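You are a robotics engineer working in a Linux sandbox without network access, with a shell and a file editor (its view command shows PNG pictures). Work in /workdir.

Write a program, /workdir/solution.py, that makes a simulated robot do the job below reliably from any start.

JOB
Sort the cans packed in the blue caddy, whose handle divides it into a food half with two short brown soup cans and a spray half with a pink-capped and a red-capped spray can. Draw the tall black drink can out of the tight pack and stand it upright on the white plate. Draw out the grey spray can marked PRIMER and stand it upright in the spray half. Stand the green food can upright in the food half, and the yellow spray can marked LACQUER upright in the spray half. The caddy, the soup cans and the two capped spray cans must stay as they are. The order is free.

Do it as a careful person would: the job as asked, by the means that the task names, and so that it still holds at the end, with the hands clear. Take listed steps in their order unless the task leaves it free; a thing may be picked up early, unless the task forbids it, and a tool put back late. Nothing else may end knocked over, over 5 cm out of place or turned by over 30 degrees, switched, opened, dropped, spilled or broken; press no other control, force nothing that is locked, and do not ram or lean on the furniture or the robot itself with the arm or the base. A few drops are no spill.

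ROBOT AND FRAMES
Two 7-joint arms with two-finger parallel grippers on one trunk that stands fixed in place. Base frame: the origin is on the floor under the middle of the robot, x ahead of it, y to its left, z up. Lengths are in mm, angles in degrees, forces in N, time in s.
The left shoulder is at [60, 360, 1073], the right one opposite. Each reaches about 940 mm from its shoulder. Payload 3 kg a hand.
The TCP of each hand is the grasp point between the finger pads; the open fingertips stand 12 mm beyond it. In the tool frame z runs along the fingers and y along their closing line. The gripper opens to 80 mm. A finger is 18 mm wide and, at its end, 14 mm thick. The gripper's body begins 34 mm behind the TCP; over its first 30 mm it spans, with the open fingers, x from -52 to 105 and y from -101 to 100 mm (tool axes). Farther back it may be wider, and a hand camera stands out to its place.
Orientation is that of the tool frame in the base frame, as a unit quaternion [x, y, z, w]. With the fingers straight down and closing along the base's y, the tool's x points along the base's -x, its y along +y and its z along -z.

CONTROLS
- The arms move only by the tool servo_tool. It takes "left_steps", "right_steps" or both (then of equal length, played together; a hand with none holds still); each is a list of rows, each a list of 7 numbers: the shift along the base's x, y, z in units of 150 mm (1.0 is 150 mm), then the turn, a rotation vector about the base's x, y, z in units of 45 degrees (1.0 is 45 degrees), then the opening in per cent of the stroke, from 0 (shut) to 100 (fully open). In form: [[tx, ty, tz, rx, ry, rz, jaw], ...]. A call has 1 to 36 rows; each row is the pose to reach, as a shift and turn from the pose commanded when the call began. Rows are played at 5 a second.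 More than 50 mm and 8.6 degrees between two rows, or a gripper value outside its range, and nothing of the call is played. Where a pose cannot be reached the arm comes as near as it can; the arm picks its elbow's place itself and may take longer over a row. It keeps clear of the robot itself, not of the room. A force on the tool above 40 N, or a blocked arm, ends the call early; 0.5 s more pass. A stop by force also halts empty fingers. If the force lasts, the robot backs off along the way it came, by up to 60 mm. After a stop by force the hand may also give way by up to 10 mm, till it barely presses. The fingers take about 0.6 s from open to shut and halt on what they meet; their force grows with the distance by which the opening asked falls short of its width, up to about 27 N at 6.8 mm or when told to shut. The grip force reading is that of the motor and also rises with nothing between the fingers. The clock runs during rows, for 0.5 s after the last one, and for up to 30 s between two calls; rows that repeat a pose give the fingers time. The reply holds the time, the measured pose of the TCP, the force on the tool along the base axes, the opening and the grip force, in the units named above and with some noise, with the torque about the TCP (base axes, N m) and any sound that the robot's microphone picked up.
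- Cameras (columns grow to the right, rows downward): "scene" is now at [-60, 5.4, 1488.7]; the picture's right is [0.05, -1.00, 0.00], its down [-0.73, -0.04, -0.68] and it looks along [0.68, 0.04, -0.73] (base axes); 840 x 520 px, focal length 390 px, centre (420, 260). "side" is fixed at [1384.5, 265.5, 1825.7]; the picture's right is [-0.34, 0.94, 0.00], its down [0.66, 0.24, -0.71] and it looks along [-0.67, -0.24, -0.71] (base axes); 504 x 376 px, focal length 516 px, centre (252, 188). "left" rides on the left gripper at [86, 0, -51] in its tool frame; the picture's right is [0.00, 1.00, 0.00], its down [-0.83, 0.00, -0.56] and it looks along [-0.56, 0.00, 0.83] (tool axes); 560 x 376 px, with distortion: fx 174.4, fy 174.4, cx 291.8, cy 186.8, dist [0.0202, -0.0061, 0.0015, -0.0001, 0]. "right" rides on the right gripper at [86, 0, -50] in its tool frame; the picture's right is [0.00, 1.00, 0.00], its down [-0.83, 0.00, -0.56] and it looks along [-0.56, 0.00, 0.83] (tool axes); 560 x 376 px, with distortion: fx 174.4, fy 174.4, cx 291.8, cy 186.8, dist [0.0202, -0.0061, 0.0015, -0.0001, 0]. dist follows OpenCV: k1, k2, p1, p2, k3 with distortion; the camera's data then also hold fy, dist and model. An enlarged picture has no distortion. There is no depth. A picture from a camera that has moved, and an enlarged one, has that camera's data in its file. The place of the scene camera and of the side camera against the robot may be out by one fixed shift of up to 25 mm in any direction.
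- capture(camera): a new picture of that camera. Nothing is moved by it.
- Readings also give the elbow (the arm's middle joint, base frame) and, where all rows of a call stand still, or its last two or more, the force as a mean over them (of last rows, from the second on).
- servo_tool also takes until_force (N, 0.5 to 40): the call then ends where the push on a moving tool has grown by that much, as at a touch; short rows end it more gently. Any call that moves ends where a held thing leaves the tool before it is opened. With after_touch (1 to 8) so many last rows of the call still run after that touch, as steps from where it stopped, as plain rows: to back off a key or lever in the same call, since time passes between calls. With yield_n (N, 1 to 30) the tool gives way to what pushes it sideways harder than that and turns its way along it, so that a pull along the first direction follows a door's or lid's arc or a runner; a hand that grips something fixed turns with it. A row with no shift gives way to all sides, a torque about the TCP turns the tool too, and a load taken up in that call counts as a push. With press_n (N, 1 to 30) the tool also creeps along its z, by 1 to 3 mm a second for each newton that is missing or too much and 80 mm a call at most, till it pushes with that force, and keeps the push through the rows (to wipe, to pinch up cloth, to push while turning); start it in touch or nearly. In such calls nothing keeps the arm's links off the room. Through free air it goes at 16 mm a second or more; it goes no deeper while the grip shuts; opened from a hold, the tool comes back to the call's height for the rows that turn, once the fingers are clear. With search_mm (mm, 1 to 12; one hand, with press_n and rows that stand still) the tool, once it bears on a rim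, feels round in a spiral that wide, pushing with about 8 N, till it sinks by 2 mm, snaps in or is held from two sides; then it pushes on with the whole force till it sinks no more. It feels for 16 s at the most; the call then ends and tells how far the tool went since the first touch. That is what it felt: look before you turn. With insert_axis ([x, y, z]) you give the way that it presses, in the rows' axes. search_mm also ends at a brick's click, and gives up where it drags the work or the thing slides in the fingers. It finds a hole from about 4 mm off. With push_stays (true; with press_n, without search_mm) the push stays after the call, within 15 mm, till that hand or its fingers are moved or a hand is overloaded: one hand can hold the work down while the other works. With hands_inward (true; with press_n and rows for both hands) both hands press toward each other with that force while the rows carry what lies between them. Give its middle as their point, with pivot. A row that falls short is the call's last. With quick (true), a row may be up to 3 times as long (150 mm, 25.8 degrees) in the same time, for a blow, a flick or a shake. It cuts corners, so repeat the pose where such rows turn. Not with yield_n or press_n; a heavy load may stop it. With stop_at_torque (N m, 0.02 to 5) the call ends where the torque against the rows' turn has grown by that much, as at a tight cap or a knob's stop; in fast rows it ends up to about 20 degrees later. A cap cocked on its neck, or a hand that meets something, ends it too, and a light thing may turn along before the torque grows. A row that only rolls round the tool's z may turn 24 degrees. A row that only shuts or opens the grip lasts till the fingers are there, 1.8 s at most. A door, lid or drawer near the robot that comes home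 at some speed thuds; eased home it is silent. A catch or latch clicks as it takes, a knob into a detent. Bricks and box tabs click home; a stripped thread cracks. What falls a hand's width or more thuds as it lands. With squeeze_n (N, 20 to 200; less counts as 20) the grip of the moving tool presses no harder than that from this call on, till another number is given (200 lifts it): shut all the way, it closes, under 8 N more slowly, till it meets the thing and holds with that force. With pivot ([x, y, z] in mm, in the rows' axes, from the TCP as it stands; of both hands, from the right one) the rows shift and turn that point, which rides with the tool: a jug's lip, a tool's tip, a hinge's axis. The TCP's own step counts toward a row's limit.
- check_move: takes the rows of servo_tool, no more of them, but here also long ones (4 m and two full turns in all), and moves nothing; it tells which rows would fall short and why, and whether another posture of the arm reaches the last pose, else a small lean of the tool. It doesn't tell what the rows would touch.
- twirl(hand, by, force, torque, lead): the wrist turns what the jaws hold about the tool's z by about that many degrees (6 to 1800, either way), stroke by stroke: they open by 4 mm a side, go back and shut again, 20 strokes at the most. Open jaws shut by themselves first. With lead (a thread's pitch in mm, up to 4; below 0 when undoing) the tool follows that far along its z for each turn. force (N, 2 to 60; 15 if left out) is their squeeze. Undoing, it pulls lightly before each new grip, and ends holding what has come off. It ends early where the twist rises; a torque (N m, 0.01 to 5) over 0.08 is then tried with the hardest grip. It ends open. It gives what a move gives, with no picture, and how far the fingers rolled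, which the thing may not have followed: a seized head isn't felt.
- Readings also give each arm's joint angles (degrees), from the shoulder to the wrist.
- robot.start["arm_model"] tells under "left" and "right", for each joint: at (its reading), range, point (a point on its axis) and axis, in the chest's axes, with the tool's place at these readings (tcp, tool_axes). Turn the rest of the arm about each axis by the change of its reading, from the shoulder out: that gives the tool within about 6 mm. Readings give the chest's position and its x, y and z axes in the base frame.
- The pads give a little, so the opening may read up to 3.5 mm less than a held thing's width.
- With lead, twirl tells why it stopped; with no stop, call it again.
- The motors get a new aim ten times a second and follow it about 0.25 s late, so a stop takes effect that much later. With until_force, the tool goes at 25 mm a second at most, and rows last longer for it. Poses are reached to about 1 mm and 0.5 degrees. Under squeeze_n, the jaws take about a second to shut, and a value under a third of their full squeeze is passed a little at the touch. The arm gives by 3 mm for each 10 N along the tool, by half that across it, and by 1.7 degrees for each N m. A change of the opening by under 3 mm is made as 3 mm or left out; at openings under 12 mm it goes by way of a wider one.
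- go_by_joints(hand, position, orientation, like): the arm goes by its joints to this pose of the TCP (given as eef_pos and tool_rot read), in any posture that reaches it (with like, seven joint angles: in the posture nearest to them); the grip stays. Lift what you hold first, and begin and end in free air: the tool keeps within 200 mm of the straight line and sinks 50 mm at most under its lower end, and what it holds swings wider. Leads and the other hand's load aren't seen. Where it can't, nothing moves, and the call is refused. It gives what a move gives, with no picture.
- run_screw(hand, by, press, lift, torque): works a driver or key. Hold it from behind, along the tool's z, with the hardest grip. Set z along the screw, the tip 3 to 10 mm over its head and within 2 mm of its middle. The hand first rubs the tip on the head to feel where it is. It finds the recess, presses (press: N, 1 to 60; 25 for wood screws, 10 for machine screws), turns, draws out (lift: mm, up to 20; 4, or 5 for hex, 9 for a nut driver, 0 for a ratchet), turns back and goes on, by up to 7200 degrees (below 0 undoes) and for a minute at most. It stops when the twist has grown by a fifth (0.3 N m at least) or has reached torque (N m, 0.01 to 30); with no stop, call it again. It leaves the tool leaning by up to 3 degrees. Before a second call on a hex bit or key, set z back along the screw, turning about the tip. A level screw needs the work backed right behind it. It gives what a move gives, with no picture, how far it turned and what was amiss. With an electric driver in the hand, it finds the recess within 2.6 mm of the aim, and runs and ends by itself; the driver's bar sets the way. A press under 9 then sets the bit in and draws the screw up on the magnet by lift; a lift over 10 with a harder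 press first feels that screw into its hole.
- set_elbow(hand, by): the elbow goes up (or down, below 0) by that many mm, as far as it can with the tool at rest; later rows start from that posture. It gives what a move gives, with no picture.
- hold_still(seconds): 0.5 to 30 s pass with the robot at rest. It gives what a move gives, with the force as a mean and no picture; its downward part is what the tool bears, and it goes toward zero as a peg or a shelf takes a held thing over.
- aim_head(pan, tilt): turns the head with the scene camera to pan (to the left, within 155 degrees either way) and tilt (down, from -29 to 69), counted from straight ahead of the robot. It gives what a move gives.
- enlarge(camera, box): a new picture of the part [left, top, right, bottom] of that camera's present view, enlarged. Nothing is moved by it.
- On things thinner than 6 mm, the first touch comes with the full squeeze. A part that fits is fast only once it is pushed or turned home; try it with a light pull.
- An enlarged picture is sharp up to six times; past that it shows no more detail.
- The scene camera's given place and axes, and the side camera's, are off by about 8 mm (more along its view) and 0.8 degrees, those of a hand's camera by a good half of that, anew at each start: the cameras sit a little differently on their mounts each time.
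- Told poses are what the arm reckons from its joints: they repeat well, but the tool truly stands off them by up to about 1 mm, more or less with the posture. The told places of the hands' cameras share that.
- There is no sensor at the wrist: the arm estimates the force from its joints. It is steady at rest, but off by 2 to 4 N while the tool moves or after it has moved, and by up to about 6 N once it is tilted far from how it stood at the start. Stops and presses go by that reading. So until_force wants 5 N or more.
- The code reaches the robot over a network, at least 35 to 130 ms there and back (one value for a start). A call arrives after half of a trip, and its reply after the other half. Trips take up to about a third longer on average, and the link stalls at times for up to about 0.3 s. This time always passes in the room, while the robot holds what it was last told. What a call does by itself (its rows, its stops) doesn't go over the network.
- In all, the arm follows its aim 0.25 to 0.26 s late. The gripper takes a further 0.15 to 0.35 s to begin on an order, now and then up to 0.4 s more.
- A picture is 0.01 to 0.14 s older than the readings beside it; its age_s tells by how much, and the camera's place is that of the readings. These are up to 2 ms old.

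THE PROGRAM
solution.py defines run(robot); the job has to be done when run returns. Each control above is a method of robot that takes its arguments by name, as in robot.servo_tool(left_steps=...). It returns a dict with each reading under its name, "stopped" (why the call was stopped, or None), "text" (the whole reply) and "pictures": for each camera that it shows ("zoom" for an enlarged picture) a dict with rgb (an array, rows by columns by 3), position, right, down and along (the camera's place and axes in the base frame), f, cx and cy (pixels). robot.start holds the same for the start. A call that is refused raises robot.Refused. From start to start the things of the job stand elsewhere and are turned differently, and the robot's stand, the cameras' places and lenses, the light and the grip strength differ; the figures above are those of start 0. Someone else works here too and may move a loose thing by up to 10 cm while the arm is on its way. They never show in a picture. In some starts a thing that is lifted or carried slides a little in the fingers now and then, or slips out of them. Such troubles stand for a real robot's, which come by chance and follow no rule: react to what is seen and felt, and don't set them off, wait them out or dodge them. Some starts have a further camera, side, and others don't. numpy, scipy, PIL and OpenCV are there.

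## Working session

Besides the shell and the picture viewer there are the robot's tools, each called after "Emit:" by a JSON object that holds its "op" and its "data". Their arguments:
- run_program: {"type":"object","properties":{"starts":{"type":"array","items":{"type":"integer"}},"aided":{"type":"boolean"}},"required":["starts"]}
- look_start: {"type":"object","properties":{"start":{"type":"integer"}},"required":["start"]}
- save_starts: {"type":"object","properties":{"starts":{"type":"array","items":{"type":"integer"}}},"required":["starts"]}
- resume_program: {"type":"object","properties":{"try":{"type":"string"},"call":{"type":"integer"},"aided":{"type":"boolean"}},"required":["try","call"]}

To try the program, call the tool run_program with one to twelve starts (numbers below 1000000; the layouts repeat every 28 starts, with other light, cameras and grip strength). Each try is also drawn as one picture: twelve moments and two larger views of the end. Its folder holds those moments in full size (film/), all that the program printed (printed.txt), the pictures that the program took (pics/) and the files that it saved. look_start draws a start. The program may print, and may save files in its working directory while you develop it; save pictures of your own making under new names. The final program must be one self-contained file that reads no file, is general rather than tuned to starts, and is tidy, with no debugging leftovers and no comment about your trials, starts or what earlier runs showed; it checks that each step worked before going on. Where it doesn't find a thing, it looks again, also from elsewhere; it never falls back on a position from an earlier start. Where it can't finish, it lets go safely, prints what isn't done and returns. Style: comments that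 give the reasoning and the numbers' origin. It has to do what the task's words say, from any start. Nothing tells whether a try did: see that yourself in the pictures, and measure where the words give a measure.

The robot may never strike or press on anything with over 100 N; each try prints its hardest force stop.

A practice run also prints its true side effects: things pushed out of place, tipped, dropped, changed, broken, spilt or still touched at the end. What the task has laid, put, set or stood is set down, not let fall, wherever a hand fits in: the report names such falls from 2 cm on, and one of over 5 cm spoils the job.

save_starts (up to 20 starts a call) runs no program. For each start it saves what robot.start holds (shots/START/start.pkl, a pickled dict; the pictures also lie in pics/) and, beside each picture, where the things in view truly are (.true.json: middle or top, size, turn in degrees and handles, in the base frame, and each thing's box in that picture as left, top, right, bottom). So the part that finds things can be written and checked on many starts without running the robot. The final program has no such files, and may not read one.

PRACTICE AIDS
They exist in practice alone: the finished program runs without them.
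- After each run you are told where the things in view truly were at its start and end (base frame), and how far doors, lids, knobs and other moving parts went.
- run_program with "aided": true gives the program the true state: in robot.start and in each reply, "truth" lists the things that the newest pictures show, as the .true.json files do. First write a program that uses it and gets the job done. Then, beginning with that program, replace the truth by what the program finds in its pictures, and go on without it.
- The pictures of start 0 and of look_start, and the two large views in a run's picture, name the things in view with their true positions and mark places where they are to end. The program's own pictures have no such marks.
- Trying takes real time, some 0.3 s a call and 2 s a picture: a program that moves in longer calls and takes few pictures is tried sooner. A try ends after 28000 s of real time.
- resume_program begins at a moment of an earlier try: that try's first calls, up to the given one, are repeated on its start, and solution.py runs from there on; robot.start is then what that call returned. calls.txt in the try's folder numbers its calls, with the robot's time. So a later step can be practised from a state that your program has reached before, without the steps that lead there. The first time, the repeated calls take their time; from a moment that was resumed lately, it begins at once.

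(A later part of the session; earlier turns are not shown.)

```bash
cd /workdir && python3 -c "
import pickle,numpy as np,cv2
L=pickle.load(open('runs/008_start5/log.pkl','rb'))
for i,l in enumerate(L): print(i,l['tag'],l['side'],l['p'],l['q'],round(l['t'],1))
print({k:(v if k!='rgb' else v.shape) for k,v in L[0]['pic'].items()})
print(L[0]['truth'][:3])
ims=[cv2.putText(cv2.cvtColor(l['pic']['rgb'],cv2.COLOR_RGB2BGR),str(i)+l['tag'],(5,20),0,.6,(0,255,255),2) for i,l in enumerate(L)]
cv2.imwrite('v/m1.png',np.vstack([np.hstack(ims[i:i+3]) for i in range(0,12,3)]))
st=pickle.load(open('shots/0/start.pkl','rb'));print(st.keys());print(st['arm_model']['right'])
"; cat shots/5/pics/000_scene.true.json | head -c 3000
```

```text
0 cal left [ 680.   249.7 1198.8] [ 4.4 13.1  6.6 82.7 -1.5 84.5 11. ] 5.6
1 cal left [ 700.3  190.3 1181.2] [  3.3  20.4  14.7  75.4  -4.9  85.  -52.4] 8.2
2 cal left [ 660.1   70.1 1180. ] [12.7 13.1 14.8 88.7 -3.3 68.2 -2. ] 10.2
3 cal left [ 639.4  190.6 1180.3] [  6.6  -9.    9.8 125.3  -4.3  28.9   9.6] 12.0
4 cal left [ 700.6  209.  1179.2] [ 5.2 19.2 10.3 77.  -3.6 84.4 75.1] 14.8
5 cal left [ 759.7  170.1 1170.3] [  6.6  39.   16.6  48.  -10.2  94.5  19. ] 17.2
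6 cal right [ 679.5 -140.6 1199.6] [11.5 19.4 10.3 73.8 -3.4 87.2 21.4] 22.6
7 cal right [ 700.5 -110.3 1180.7] [18.9 25.9  3.5 66.6 -1.6 87.5 82.4] 25.0
8 cal right [ 639.7  -49.1 1180.1] [ 20.9   1.    8.6 112.9 -20.2  34.3  32.8] 27.8
9 cal right [ 699.9  -30.1 1179.9] [ 20.   37.5  13.8  48.6  -8.4  94.8 -49.7] 30.7
10 cal right [ 660.4  109.6 1180.4] [33.8 38.   8.6 50.1 -7.2 82.2 11. ] 33.0
11 cal right [ 719.9  -60.2 1169.9] [23.  38.   2.7 48.4 -1.7 93.9 24.7] 34.8
12 lacquer_hover right [ 775.2  -84.2 1139.9] [  9.1  20.1  13.5  99.7   9.8  16.4 -18.2] 37.3
13 lacquer_pre right [ 775.4  -85.4 1037. ] [  8.1  27.8  15.2 104.5  10.3   4.1 -21. ] 38.7
14 lacquer_at right [811.6 -63.4 994.4] [ 12.3  38.1  11.8  93.7   8.3   4.5 -19.3] 40.5
15 lacquer_held right [ 811.9  -63.7 1138.9] [ 13.1  27.6  10.   88.2   7.2  20.2 -15.9] 45.0
16 lacquer_over right [ 788.2   74.  1134.6] [ 15.3  38.1  20.3  72.9   7.8  28.8 -28.4] 47.0
17 lacquer_low right [ 791.7   72.3 1006.8] [  8.1  67.   38.9  40.5   8.6  63.7 -76.9] 50.8
18 lacquer_back right [ 792.2   51.3 1090.2] [ 10.2  66.7  40.   27.2   6.3  75.7 -72.7] 56.1
19 pinch_hover left [ 780.1   83.  1141.8] [ 16.6  54.3  17.4  26.2 -16.3  95.9  24.1] 64.1
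20 pinch_pre left [ 790.2   77.2 1048. ] [  9.   48.9  24.4  52.2 -20.7  77.7  28.8] 65.6
21 pinch_at left [ 790.    75.6 1012.6] [  8.3  49.2  24.1  57.  -20.9  72.8  29.1] 68.2
22 pinch_done left [ 787.8  161.2 1138.4] [  1.9  41.2  25.4  52.3 -18.1  84.8  21.9] 79.3
23 primer_hover right [ 625.9  125.2 1141.8] [  3.6  20.6  39.1 103.4 -33.3  17.5  23.6] 85.7
24 primer_pre right [ 628.   123.3 1039.6] [ 13.9  27.   24.5 105.7 -50.4   6.3  39.8] 87.1
25 primer_at right [659.2 152.  998.2] [ 18.9  37.2  20.8  95.  -52.    7.4  40.1] 88.9
26 primer_held right [ 658.6  153.  1228.4] [  5.7  26.4  43.1  84.2 -31.5  32.8  18.5] 94.2
27 primer_over right [ 789.3   72.5 1133.9] [ -2.3  46.2  46.8  72.2 -24.   30.3 -12.3] 97.0
28 primer_low right [ 791.9   73.1 1006.8] [  3.   74.   60.   38.8 -14.8  65.1 -70.5] 101.0
29 primer_back right [ 792.6   51.2 1090.6] [  5.4  68.7  56.1  30.7  -9.1  73.9 -69.7] 107.2
30 drink_hover right [ 791.5   51.  1095.6] [  8.6  70.5  55.5  24.   -9.4  77.3 -69.8] 108.6
31 drink_pre right [ 682.4  165.  1068.2] [ 30.3  34.7  12.5  82.2 -15.7  30.4  12. ] 111.3
32 drink_hover right [ 634.1  241.1 1142. ] [ 45.4  40.6   5.6  57.9 -21.3  55.9  37.5] 113.8
33 drink_hover right [ 613.5  235.5 1139.4] [ 42.   34.5   9.5  69.  -19.3  49.9  27.5] 115.1
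34 drink_pre right [ 613.6  235.3 1040.9] [ 42.4  37.4   7.5  78.5 -22.3  37.4  31.8] 117.2
35 drink_at right [640.3 249.7 990.2] [ 42.4  46.9   7.   69.7 -22.   36.3  30.8] 119.0
36 drink_held right [ 640.7  249.4 1135.4] [ 42.5  42.4   9.2  56.7 -18.5  53.3  25.3] 123.7
37 drink_way right [ 6.4030e+02 -2.0000e-01  1.1355e+03] [ 35.6   9.7  -1.2 104.9 -24.4  42.7  49.2] 127.1
38 drink_over right [ 718.3 -218.5 1042.6] [ 26.5  15.6 -11.7 108.9 -31.   40.3  71.8] 132.1
39 drink_low right [ 719.  -218.9  999.8] [ 26.5  18.9 -12.3 110.6 -33.   35.6  74.9] 133.3
40 drink_back right [ 693.5 -202.2 1139.8] [ 28.6   7.2 -10.1 105.8 -29.1  52.1  68.6] 138.7
41 plate_done right [ 620.5 -109.5 1200.7] [29.2  3.5 -4.1 97.6 -3.9 69.8 26. ] 140.7
42 green_hover left [ 618.5  -41.6 1140.7] [  6.8  25.7  36.7  79.4 -12.9  75.7 -27.2] 146.3
43 green_pre left [619.1 -39.9 993.3] [  6.7  30.2  33.6  94.7 -16.1  56.1 -25.3] 147.9
44 green_at left [621.7 -46.2 934.3] [  8.8  35.4  31.2  95.5 -18.9  50.3 -23.6] 149.8
45 green_held left [ 622.5  -45.4 1084.4] [  7.7  26.8  34.3  85.6 -13.   67.8 -26.9] 154.4
46 green_over left [ 654.   206.4 1084.4] [  0.6   8.5  15.  107.2  -4.1  60.   17.7] 160.2
47 green_low left [653.4 206.  945.9] [ -0.8  18.1  16.2 116.   -9.4  42.1  21.1] 162.2
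48 green_back left [ 644.4  206.2 1140. ] [ -1.6   4.8  17.3 103.8  -2.8  66.5  16.5] 168.1
49 end left [ 689.8  190.  1199.1] [ 1.2 18.6 17.6 75.7 -5.6 86.5 18.6] 169.3
{'position': array([ 593.1,  249.4, 1249.7]), 'right': array([-1.e-04,  1.e+00, -1.e-04]), 'down': array([8.282e-01, 1.000e-04, 5.605e-01]), 'along': array([ 0.5605, -0.    , -0.8282]), 'f': 174.4, 'cx': 291.8, 'cy': 186.8, 'fy': 174.4, 'dist': array([ 0.0202, -0.0061,  0.0015, -0.0001,  0.    ]), 'model': 'radial', 'age_s': 0.038, 'rgb': (376, 560, 3)}
[{'name': 'drink can', 'centre': [662.0, 226.0, 926.0], 'size': [66.0, 66.0, 166.0], 'yaw': -90.0, 'tilt': 0, 'foot_top_z': [843.0, 1009.0]}, {'name': 'side plate', 'centre': [720.0, -220.0, 849.0], 'size': [200.0, 197.0, 20.0], 'yaw': -90.0, 'tilt': 0, 'foot_top_z': [839.0, 859.0]}, {'name': 'primer spray can', 'centre': [661.0, 154.0, 934.0], 'size': [64.0, 64.0, 182.0], 'yaw': -90.0, 'tilt': 0, 'foot_top_z': [843.0, 1025.0]}]
dict_keys(['stopped', 'text', 'time_s', 'left_eef_pos', 'left_tool_rot', 'left_wrist_force', 'left_torque', 'left_gripper_width', 'left_finger_force', 'left_joint angles', 'left_elbow', 'right_eef_pos', 'right_tool_rot', 'right_wrist_force', 'right_torque', 'right_gripper_width', 'right_finger_force', 'right_joint angles', 'right_elbow', 'chest position', 'chest axes', 'head pan, tilt', 'pictures', 'arm_model'])
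{'at': [12.43, -19.41, 7.64, 133.22, 2.76, 66.04, 18.53], 'range': [[-164.0, 164.0], [-99.0, 99.0], [-164.0, 164.0], [6.0, 174.0], [-164.0, 164.0], [-33.0, 179.0], [-209.0, 119.0]], 'point': [[60.0, -360.0, 0.0], [60.0, -360.0, 0.0], [-42.5, -382.6, 298.0], [30.4, -355.3, 325.2], [393.7, -229.4, 244.7], [393.7, -229.4, 244.7], [477.1, -201.5, 137.7]], 'axis': [[0.0, 0.0, 1.0], [-0.2152, 0.9766, 0.0], [-0.3245, -0.0715, 0.9432], [-0.3358, 0.9409, -0.0442], [0.8666, 0.2902, -0.4058], [-0.3176, 0.9482, -0.0002], [0.0003, -0.0001, -1.0]], 'slides': [False, False, False, False, False, False, False], 'tcp': [477.2, -201.5, 37.7], 'tool_axes': [[-1.0, 0.0001, -0.0003], [0.0001, 1.0, -0.0001], [0.0003, -0.0001, -1.0]]}
{"time_s": 0.0, "things": [{"name": "drink can", "centre": [662.0, 226.0, 926.0], "size": [66.0, 66.0, 166.0], "yaw": -90.0, "tilt": 0, "foot_top_z": [843.0, 1009.0], "box": [498, 261, 522, 286]}, {"name": "side plate", "centre": [720.0, -220.0, 849.0], "size": [200.0, 197.0, 20.0], "yaw": -90.0, "tilt": 0, "foot_top_z": [839.0, 859.0], "box": [287, 271, 342, 310]}, {"name": "primer spray can", "centre": [661.0, 154.0, 934.0], "size": [64.0, 64.0, 182.0], "yaw": -90.0, "tilt": 0, "foot_top_z": [843.0, 1025.0], "box": [467, 249, 499, 280]}, {"name": "caddy", "top": [779.0, 190.0, 844.0], "size": [316.0, 99.0], "yaw": -90.0}, {"name": "can of green lentils", "centre": [621.0, -46.0, 895.0], "size": [75.0, 75.0, 110.0], "yaw": 4.0, "tilt": 1, "foot_top_z": [839.0, 950.0], "box": [397, 249, 430, 282]}, {"name": "lacquer spray can", "centre": [815.0, -62.0, 930.0], "size": [64.0, 64.0, 182.0], "yaw": 168.0, "tilt": 0, "foot_top_z": [839.0, 1021.0], "box": [340, 253, 373, 339]}, {"name": "primer can button", "centre": [661.0, 154.0, 1037.0], "handles": [[661.0, 154.0, 1043.0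]], "moves": "slides", "axis": [0.01, 0.0, -1.0], "now": -0.0, "shut_open": [0.0, 4.0], "box": [480, 241, 488, 250]}, {"name": "can of soup", "centre": [662.0, 303.0, 898.0], "size": [75.0, 75.0, 110.0], "yaw": -90.0, "tilt": 0, "foot_top_z": [843.0, 953.0], "box": [551, 292, 567, 315]}, {"name": "lid", "centre": [771.0, 306.0, 1035.0], "size": [57.0, 57.0, 52.0], "yaw": -90.0, "tilt": 4, "foot_top_z": [1006.0, 1063.0], "box": [512, 267, 544, 304]}, {"name": "lid", "centre": [778.0, 240.0, 997.0], "size": [66.0, 66.0, 46.0], "yaw": -90.0, "tilt": 0, "foot_top_z": [974.0, 1020.0], "box": [476, 278, 511, 314]}, {"name": "lacquer can button", "centre": [815.0, -62.0, 1033.0], "handles": [[815.0, -62.0, 1039.0]], "moves": "slides", "axis": [0.0, 0.0, -1.0], "now": -0.0, "shut_open": [0.0, 4.0], "box": [351, 246, 359, 254]}, {"name": "carry caddy", "centre": [720.0, 190.0, 945.0], "size": [360.0, 260.0, 210.0], "yaw": -90.0, "tilt": 0, "foot_top_z": [839.0, 1050.0], "handles": [[720.0, 190.0, 1038.0]], "box": [381, 243, 588, 392]}, {"name": "air freshener can", "centre": [777.0, 309.0, 943.0], "size": [57.0, 57.0, 195.0], "yaw": -90.0, "tilt": 4, "foot_top_z": [843.0, 1043.0], "box": [510, 298, 542, 344]}, {"name": "can of soup", "centre": [661.0, 77.0, 898.0], "size": [75.0, 75.0, 110.0], "yaw": -90.0, "tilt": 0, "foot_top_z": [843.0, 953.0], "box": [460, 267, 467, 276]}, {"name": "penetrating oil can", "centre": [779.0, 240.0, 925.0], "size": [66.0, 66.0, 162.0], "yaw": -90.0, "tilt": 0, "foot_top_z": [844.0, 1006.0], "box": [475, 307, 510, 338]}]}
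```

View /workdir/v/m1.png

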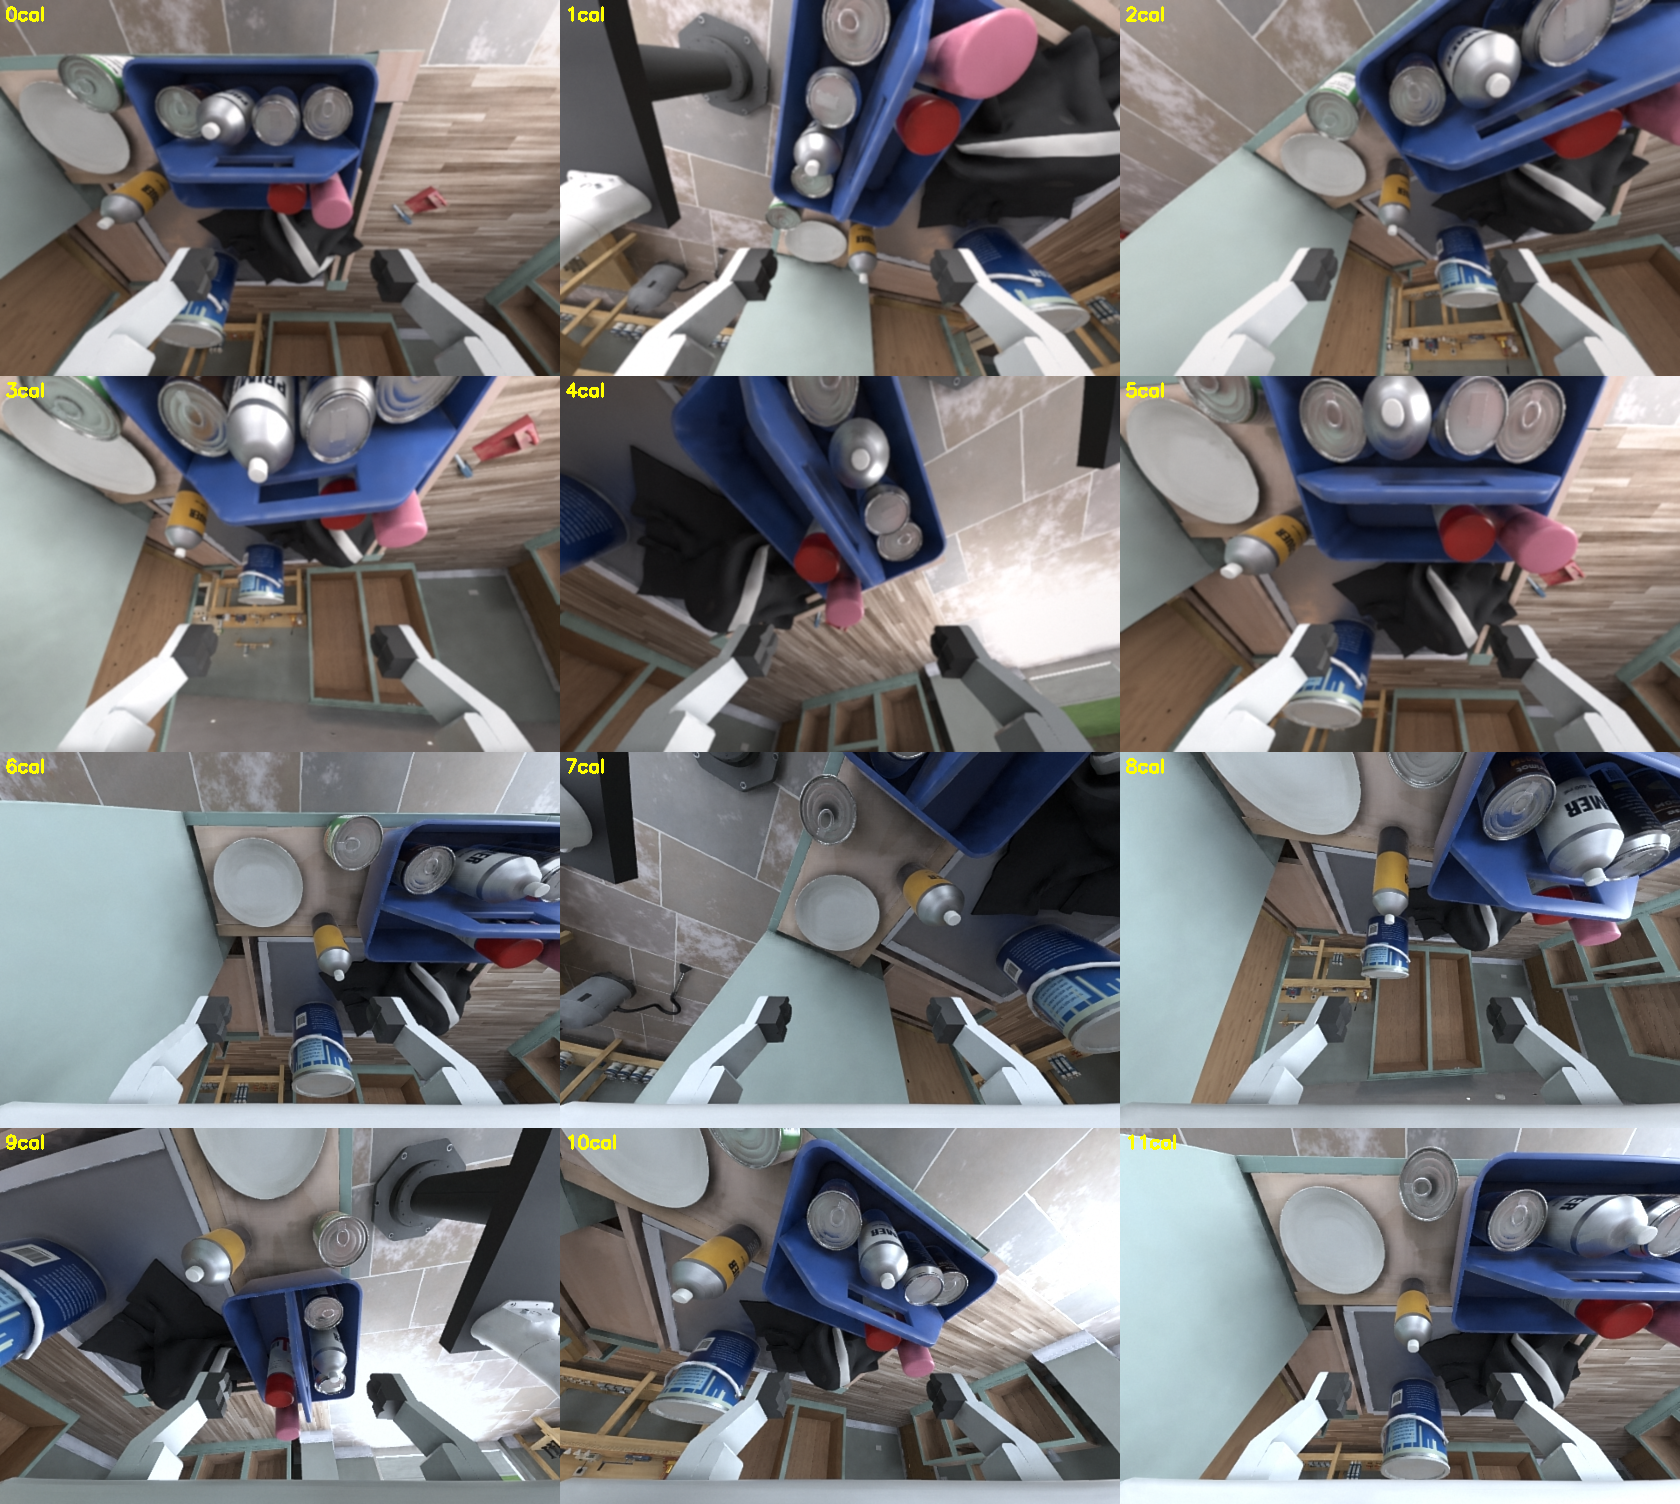

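```bash
cd /workdir && python3 -c "
import pickle,numpy as np,cv2
L=pickle.load(open('runs/006_start0/log.pkl','rb'))
for i,l in enumerate(L): print(i,l['tag'],end='; ')
ims=[cv2.putText(cv2.cvtColor(l['pic']['rgb'],cv2.COLOR_RGB2BGR),str(i)+l['tag'],(5,20),0,.6,(0,255,255),2) for i,l in enumerate(L)]
ims+= [ims[0]*0]*12
cv2.imwrite('v/m1.png',np.vstack([np.hstack(ims[i:i+3]) for i in range(12,27,3)]))
cv2.imwrite('v/m2.png',np.vstack([np.hstack(ims[i:i+3]) for i in range(30,48,3)]))
"
```

```text
0 cal; 1 cal; 2 cal; 3 cal; 4 cal; 5 cal; 6 cal; 7 cal; 8 cal; 9 cal; 10 cal; 11 cal; 12 lacquer_hover; 13 lacquer_pre; 14 lacquer_at; 15 lacquer_held; 16 lacquer_over; 17 lacquer_low; 18 lacquer_set; 19 lacquer_back; 20 pinch_hover; 21 pinch_pre; 22 pinch_at; 23 pinch_done; 24 primer_hover; 25 primer_pre; 26 primer_at; 27 primer_held; 28 primer_over; 29 primer_low; 30 primer_set; 31 primer_back; 32 drink_hover; 33 drink_pre; 34 drink_at; 35 drink_held; 36 drink_way; 37 drink_over; 38 drink_low; 39 drink_set; 40 drink_back; 41 plate_done; 42 green_hover; 43 green_pre; 44 green_at; 45 green_held; 46 green_over; 47 green_low; 48 green_set; 49 green_back; 50 end; 
```

View /workdir/v/m1.png

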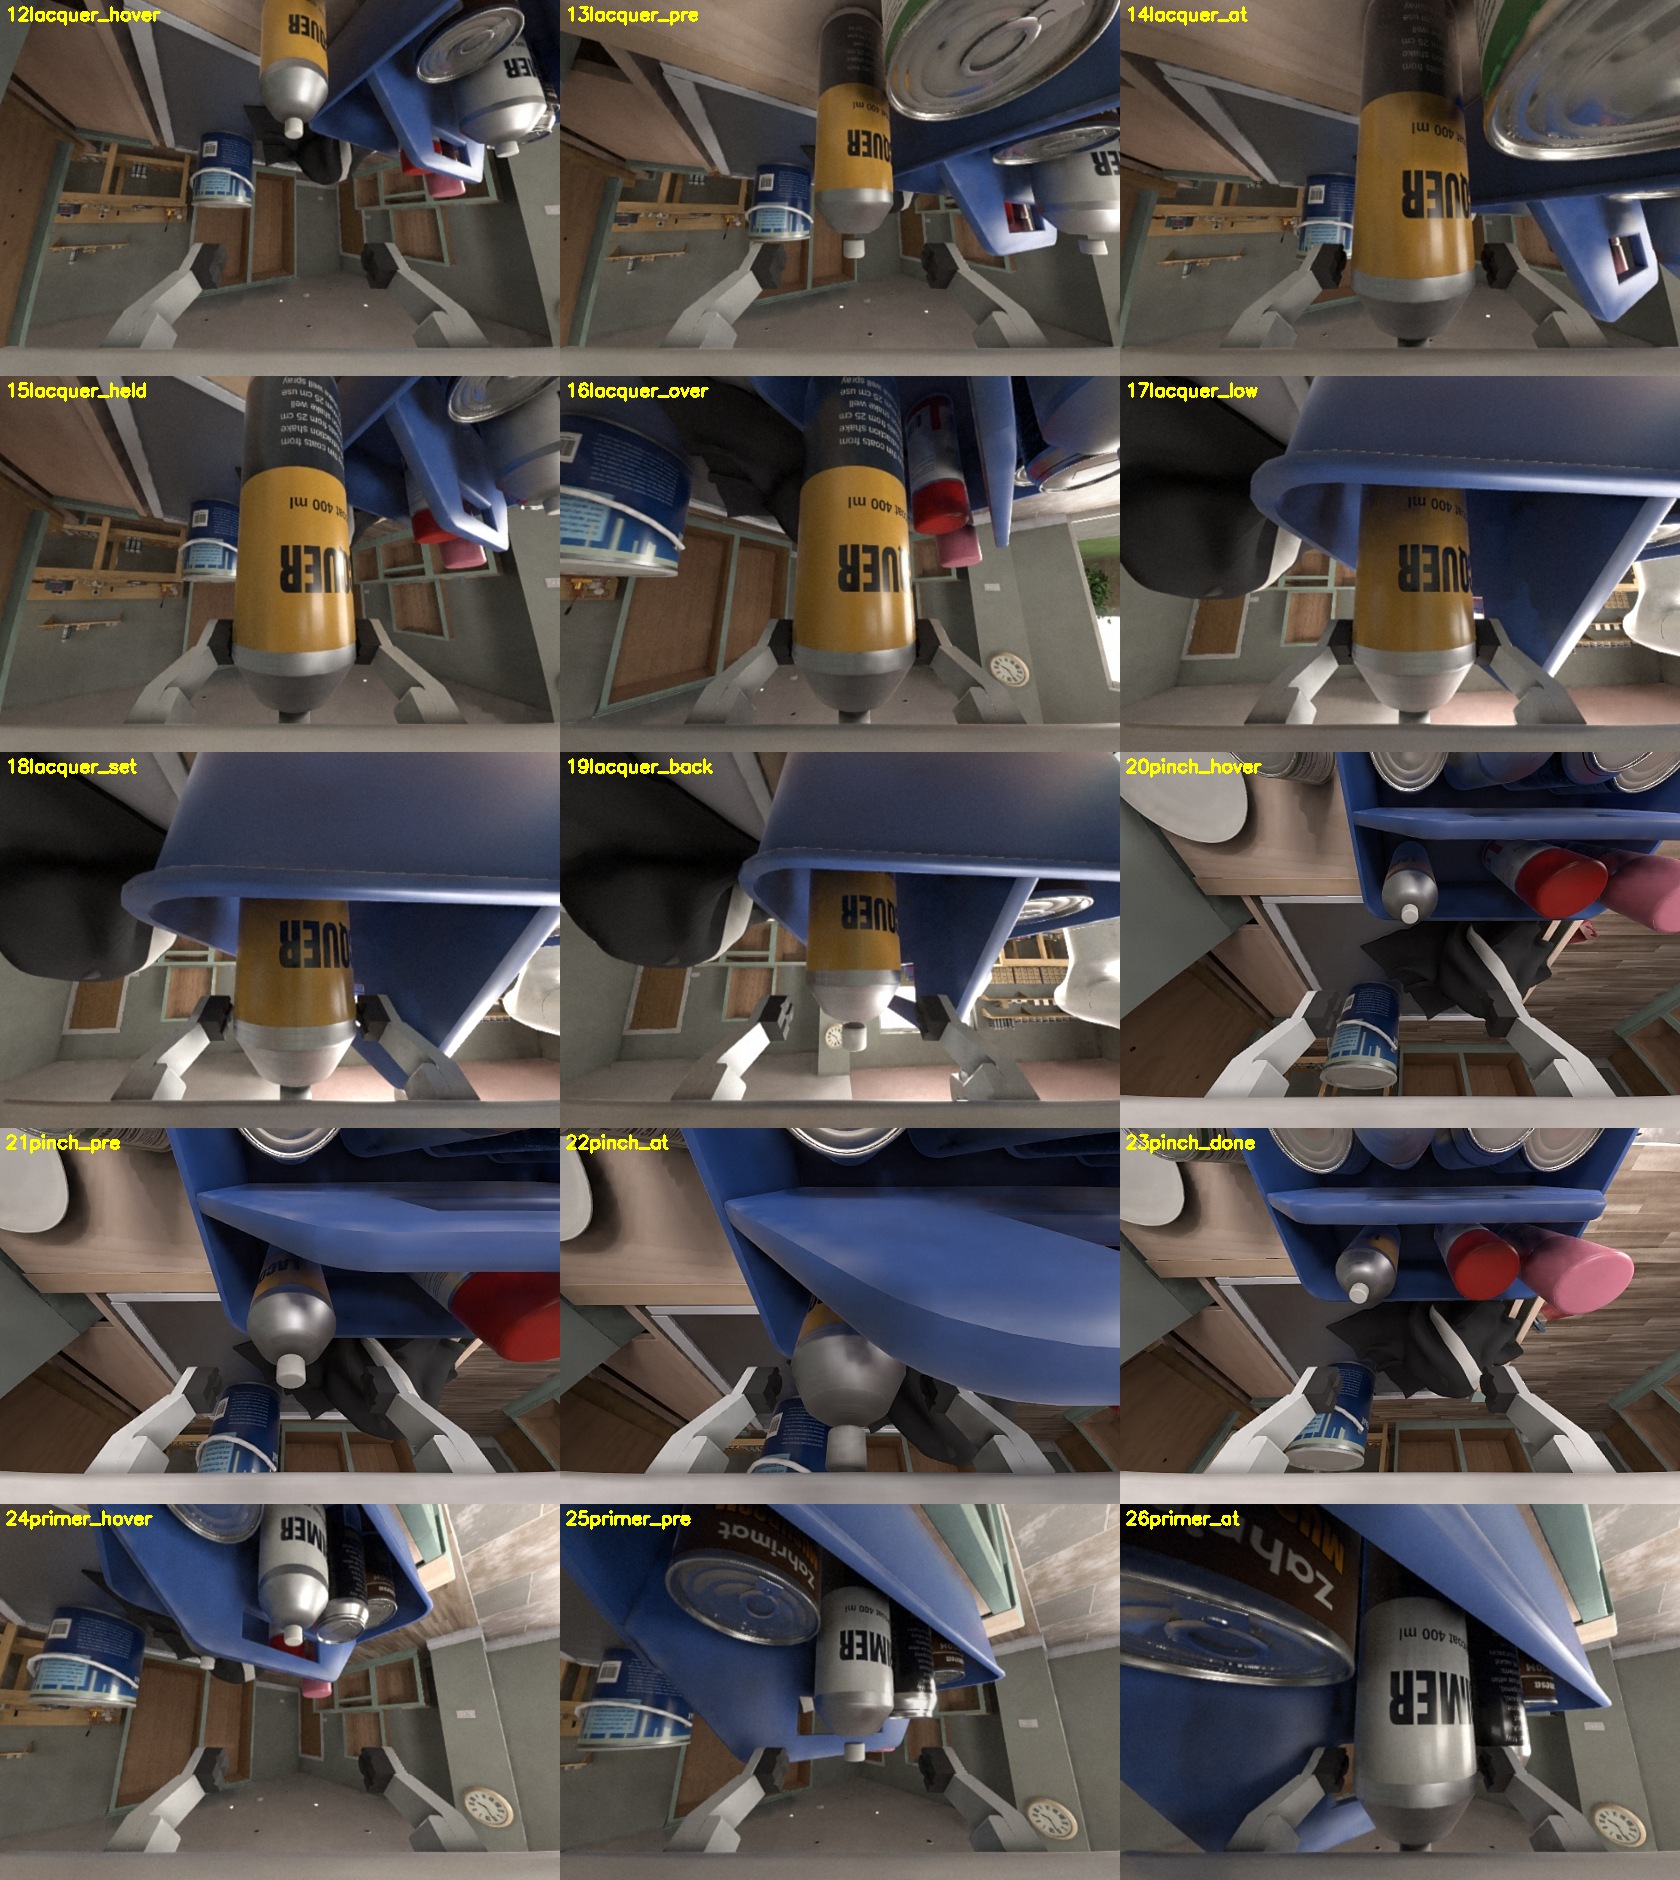

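View /workdir/v/m2.png

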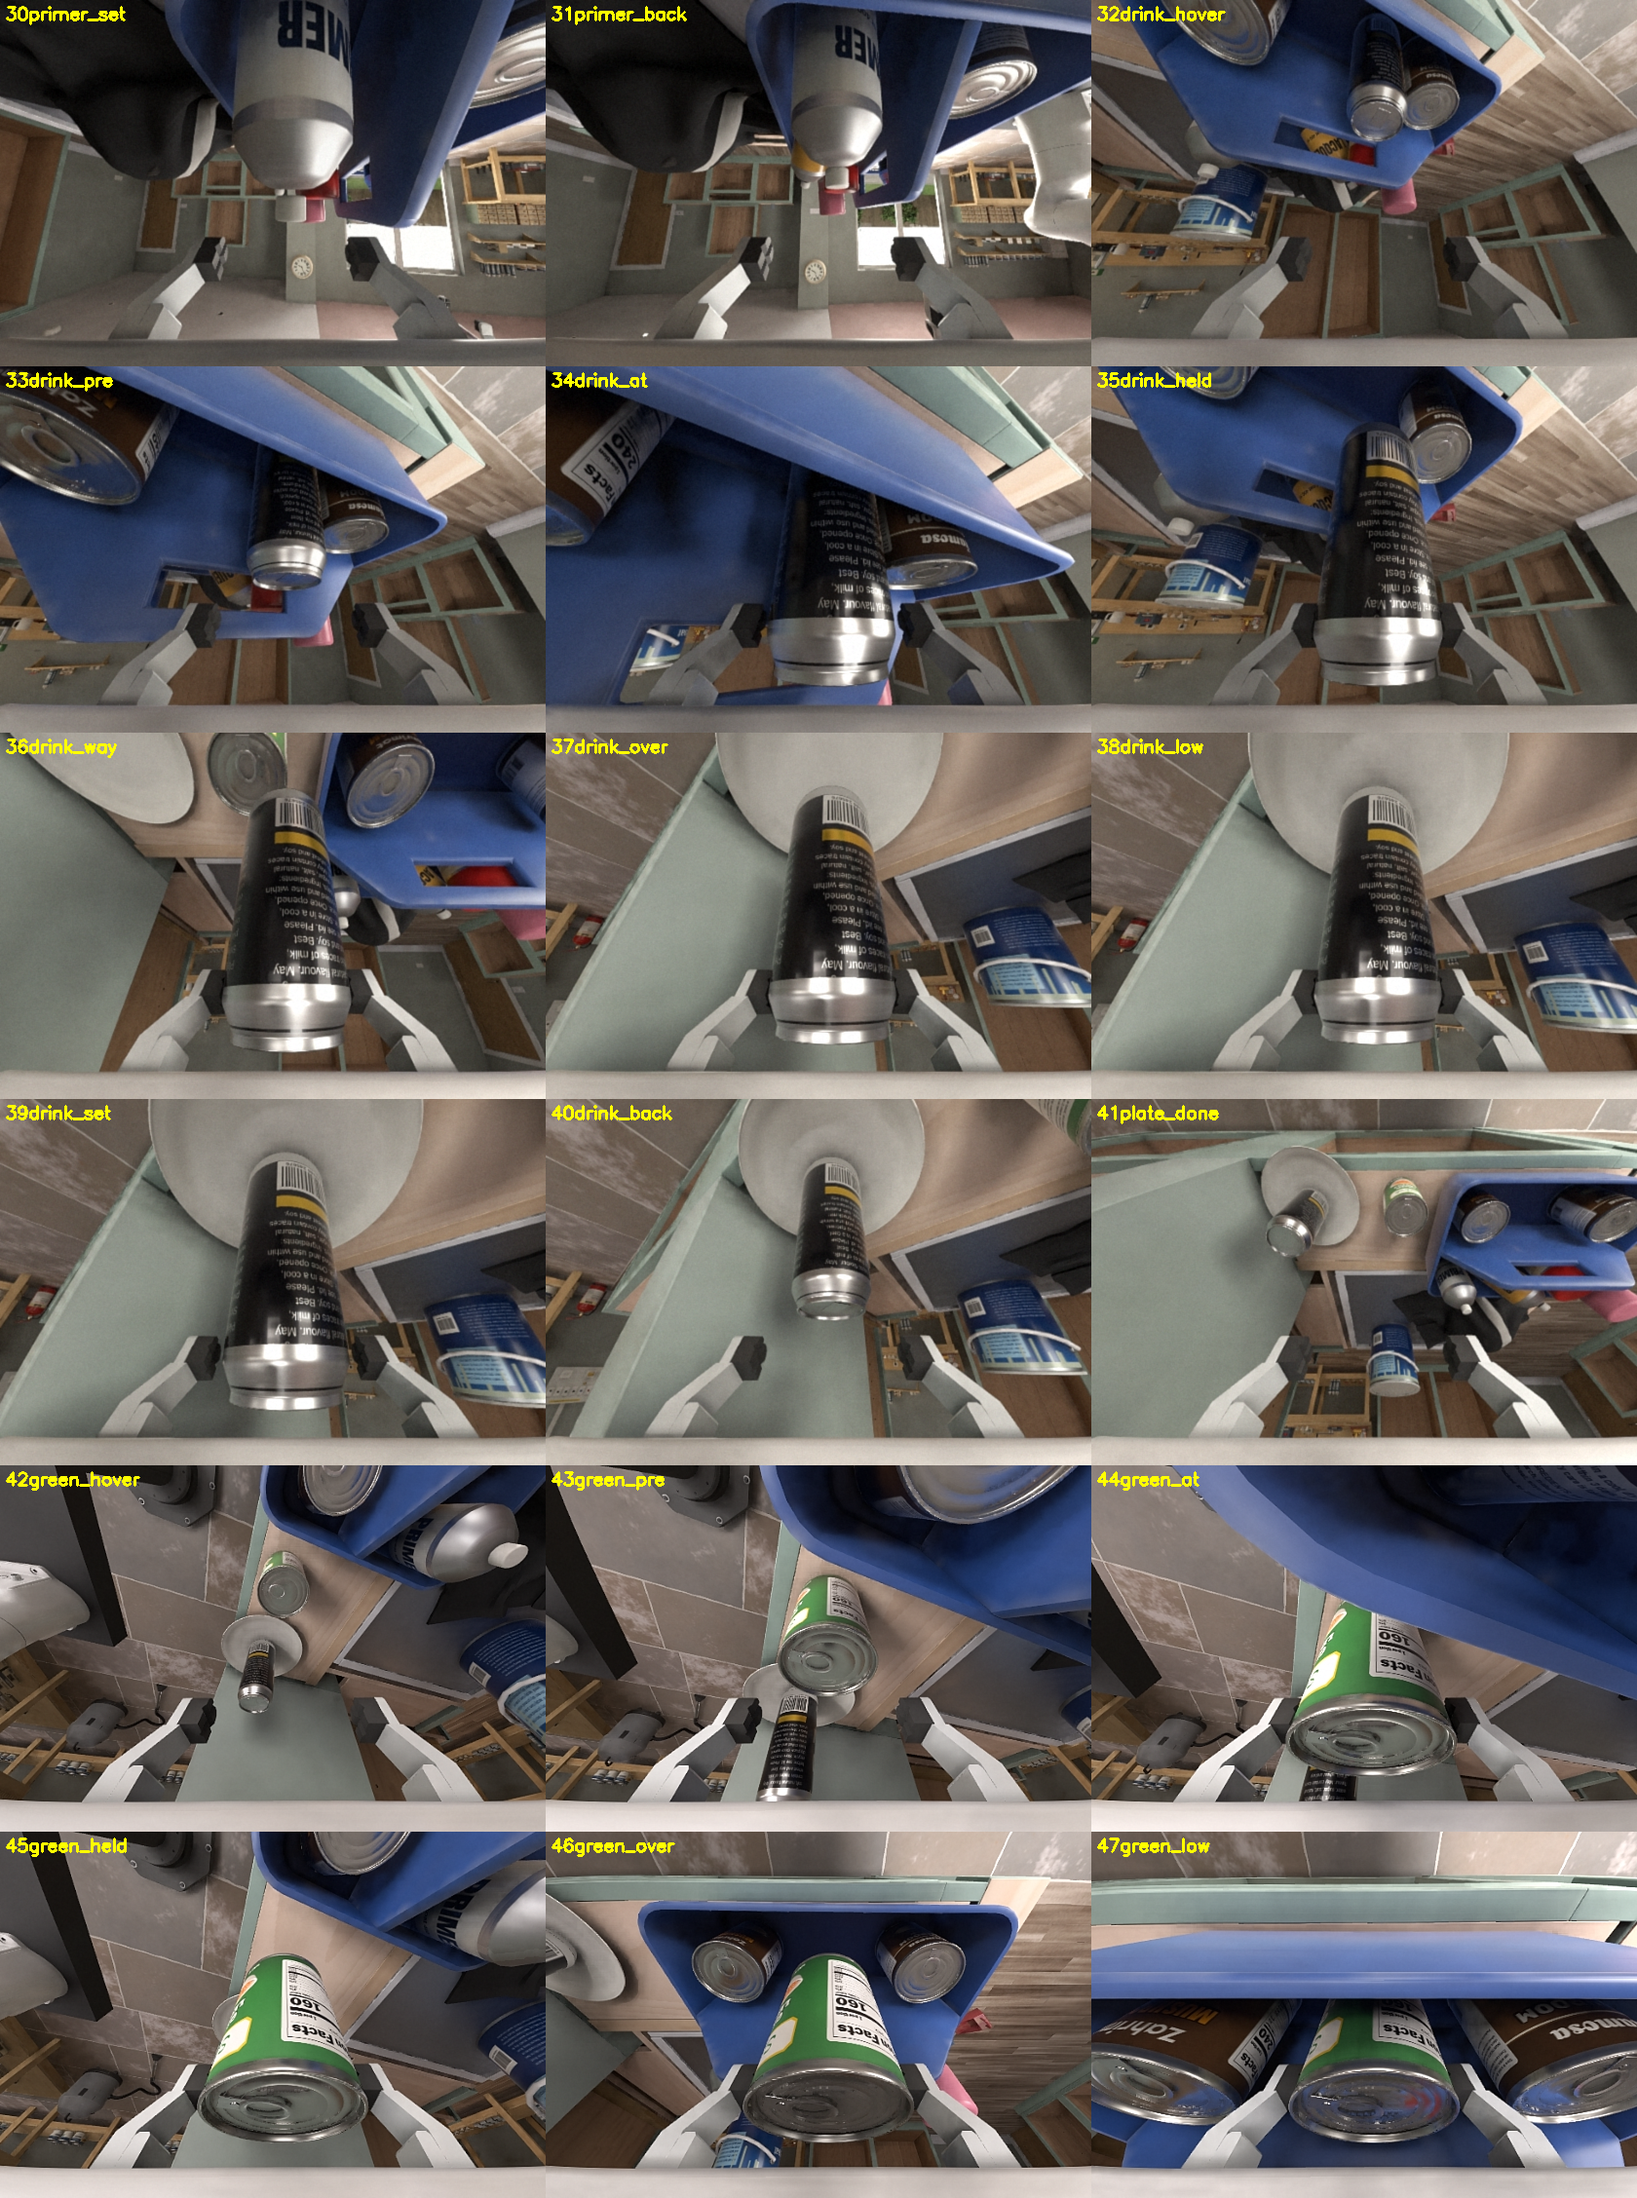

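```bash
mkdir -p /workdir/dev2 && cd /workdir/dev2 && cat > vis0.py <<'EOF'
import numpy as np, cv2, pickle
from itertools import combinations
from scipy.optimize import least_squares
from scipy.spatial.transform import Rotation as Rot
UP=np.array([0,0,1.])
def unit(v):
    v=np.asarray(v,float); return v/np.linalg.norm(v,axis=-1,keepdims=True)
class View:
    def __init__(s,pic,mount,tool=None):
        s.rgb=pic['rgb']; s.told=np.array(pic['position'],float)
        s.told_axes=Rot.from_matrix(np.column_stack([pic['right'],pic['down'],pic['along']])).as_matrix()
        s.f=np.array([pic['f'],pic.get('fy',pic['f'])]); s.c=np.array([pic['cx'],pic['cy']])-.5; s.dist=np.array(pic.get('dist',np.zeros(5)))
        s.mount=mount; s.tool=tool
    def pose(s,m=None):
        m=s.mount if m is None else m
        return s.told+s.told_axes@m[:3], s.told_axes@Rot.from_rotvec(m[3:],degrees=True).as_matrix()
    def pixel(s,d):
        z=np.maximum(d[...,2],1e-6); x=np.clip(d[...,0]/z,-2.4,2.4); y=np.clip(d[...,1]/z,-2.4,2.4)
        k1,k2,p1,p2,k3=s.dist; r2=x*x+y*y; q=np.minimum(r2,5); k=1+q*(k1+q*(k2+q*k3))
        u=np.stack([x*k+2*p1*x*y+p2*(r2+2*x*x),y*k+p1*(r2+2*y*y)+2*p2*x*y],-1)*s.f+s.c
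        return np.where(d[...,2:]>0,u,-999.)
    def project(s,P):
        c,M=s.pose(); return s.pixel((P-c)@M)
def hand_mask(v):
    m=np.full(v.rgb.shape[:2],255,np.uint8); m[int(v.c[1]+.25*v.f[1]):]=0; return m
def features(v,f=230,half=380):
    g=(np.arange(2*half+1)-half)/f
    d=np.stack([*np.meshgrid(g,-g),-np.ones((len(g),)*2)],-1)
    u=v.pixel(d@v.told_axes).astype(np.float32)
    im=cv2.remap(cv2.cvtColor(v.rgb,cv2.COLOR_RGB2GRAY),u[...,0],u[...,1],cv2.INTER_CUBIC)
    m=cv2.erode(cv2.remap(hand_mask(v),u[...,0],u[...,1],cv2.INTER_NEAREST),np.ones((13,13),np.uint8))
    sift=cv2.SIFT_create(2500,contrastThreshold=.008,enable_precise_upscale=True)
    k={p.pt:p for p in sift.detect(im,m)}; k=list(k.values())
    for p in k: p.angle=0
    k,desc=sift.compute(im,k); pt=np.array([p.pt for p in k])
    rays=unit(np.c_[(pt[:,0]-half)/f,-(pt[:,1]-half)/f,-np.ones(len(pt))])@v.told_axes
    return rays,desc,im
def calibrate(views,verbose=True):
    F=[features(v) for v in views]; pairs=[]
    bf=cv2.BFMatcher()
    for i,j in combinations(range(len(views)),2):
        mm=[(a.queryIdx,a.trainIdx) for a,b in bf.knnMatch(F[i][1],F[j][1],k=2) if a.distance<.72*b.distance]
        if len(mm)<8: continue
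        a,b=np.array(mm).T; pairs.append((i,j,F[i][0][a],F[j][0][b]))
    def res(x):
        m=x[:6]; P=[v.pose(m) for v in views]; out=[]
        for i,j,a,b in pairs:
            t=unit(P[j][0]-P[i][0]); A=a@P[i][1].T; B=b@P[j][1].T; na=np.cross(t,A); nb=np.cross(t,B)
            out.append((na*B).sum(1)/np.sqrt((na**2).sum(1)+(nb**2).sum(1)+1e-3)*174)
        return np.r_[np.concatenate(out),m[:3]/10,m[3:]]
    x=np.zeros(6)
    for sc in(3,1,.4): x=least_squares(res,x,loss='cauchy',f_scale=sc).x
    r=res(x)[:-6]
    if verbose: print('n',len(r),'inl',(abs(r)<1).sum(),'med',np.median(abs(r)).round(2),np.round(x,2),[len(p[2]) for p in pairs])
    return x
if __name__=='__main__':
    import time
    for run in('006_start0','008_start5','008_start13'):
        L=pickle.load(open(f'../runs/{run}/log.pkl','rb'))
        for side in('left','right'):
            V=[View(l['pic'],np.zeros(6)) for l in L if l['tag']=='cal' and l['side']==side]
            t=time.time(); print(run,side); calibrate(V); print(time.time()-t)
            for k in range(6): print('   ',np.round(calibrate(V[:k]+V[k+1:],False),2))
EOF
python3 vis0.py
```

```text
006_start0 left
n 1342 inl 773 med 0.48 [ 1.87  3.02  1.55  0.29 -0.17  0.18] [66, 97, 143, 99, 331, 57, 28, 46, 52, 73, 59, 68, 35, 88, 100]
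2.703864097595215
    [ 2.1   2.83  2.01  0.29 -0.19  0.19]
    [ 1.54  4.02  1.44  0.31 -0.16  0.19]
    [ 1.79  3.24  0.8   0.29 -0.15  0.18]
    [ 1.68  1.11  4.35  0.3  -0.08  0.05]
    [ 1.58  2.34  1.26  0.23 -0.17  0.2 ]
    [ 0.76  3.37  0.99  0.17 -0.11  0.21]
006_start0 right
n 902 inl 368 med 1.84 [-0.6   1.18 -1.49  0.45 -0.28  0.25] [63, 68, 52, 52, 135, 38, 68, 36, 96, 28, 42, 48, 45, 56, 75]
1.8680381774902344
    [-0.94  3.55 -2.88  0.56 -0.25  0.27]
    [-0.32  0.37 -1.56  0.31 -0.29  0.18]
    [-0.61  0.83 -2.26  0.36 -0.28  0.24]
    [-0.47  2.05 -0.75  0.69 -0.32  0.3 ]
    [-0.66 -0.43 -0.41  0.26 -0.22  0.14]
    [-1.33  0.54 -1.34  0.38 -0.21  0.21]
008_start5 left
n 663 inl 340 med 0.89 [-0.35  0.08 11.82  0.09 -0.39 -0.15] [35, 85, 58, 49, 157, 23, 17, 38, 41, 21, 26, 22, 12, 26, 53]
1.7168731689453125
    [-0.38  0.89 10.89  0.08 -0.37 -0.16]
    [-0.37  0.41 11.68  0.13 -0.37 -0.16]
    [-0.49 -0.1  11.33  0.02 -0.35 -0.19]
    [-0.35 -0.34 12.49  0.1  -0.38 -0.15]
    [-1.21 -1.17 11.78  0.04 -0.36 -0.13]
    [-0.02  0.48 12.34  0.23 -0.43 -0.13]
008_start5 right
n 830 inl 399 med 1.17 [-4.91 -1.2   0.01  0.24  0.15 -0.32] [91, 56, 42, 45, 118, 53, 78, 42, 76, 30, 31, 46, 30, 43, 49]
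1.9889705181121826
    [-4.71 -1.62  0.85  0.28  0.13 -0.32]
    [-5.13 -1.23 -0.26  0.21  0.16 -0.31]
    [-4.82 -2.14  1.64  0.26  0.1  -0.25]
    [-5.19 -0.52 -0.25  0.31  0.16 -0.29]
    [-4.7  -1.13 -0.73  0.21  0.11 -0.3 ]
    [-4.79 -1.4  -0.05  0.2   0.15 -0.32]
008_start13 left
n 1255 inl 751 med 0.45 [ 1.86 -2.15  3.21 -0.07  0.25  0.33] [58, 117, 126, 85, 317, 46, 27, 26, 42, 77, 35, 82, 23, 84, 110]
1.7040987014770508
    [ 1.92 -2.03  3.35 -0.05  0.24  0.33]
    [ 1.65 -1.8   3.11 -0.05  0.26  0.33]
    [ 1.87 -2.15  3.23 -0.07  0.25  0.34]
    [ 1.97 -1.62  2.5  -0.06  0.25  0.32]
    [ 1.93 -2.79  3.18 -0.17  0.19  0.34]
    [ 1.75 -2.27  2.99 -0.1   0.28  0.3 ]
008_start13 right
n 650 inl 337 med 0.89 [-1.2  -0.59  1.03  0.09 -0.35  0.04] [45, 45, 47, 33, 125, 38, 62, 32, 68, 16, 34, 28, 43, 34]
1.552527666091919
    [-1.29 -0.22  1.1   0.13 -0.35  0.06]
    [-2.27 -0.42  0.54  0.21 -0.25  0.15]
    [-1.22 -2.35  3.61  0.09 -0.33  0.02]
    [-12.67  11.87   0.93   1.6    0.37   1.04]
    [-1.03 -0.26  0.37  0.14 -0.44  0.18]
    [-1.57 -1.04  0.47 -0.02 -0.27 -0.05]
```

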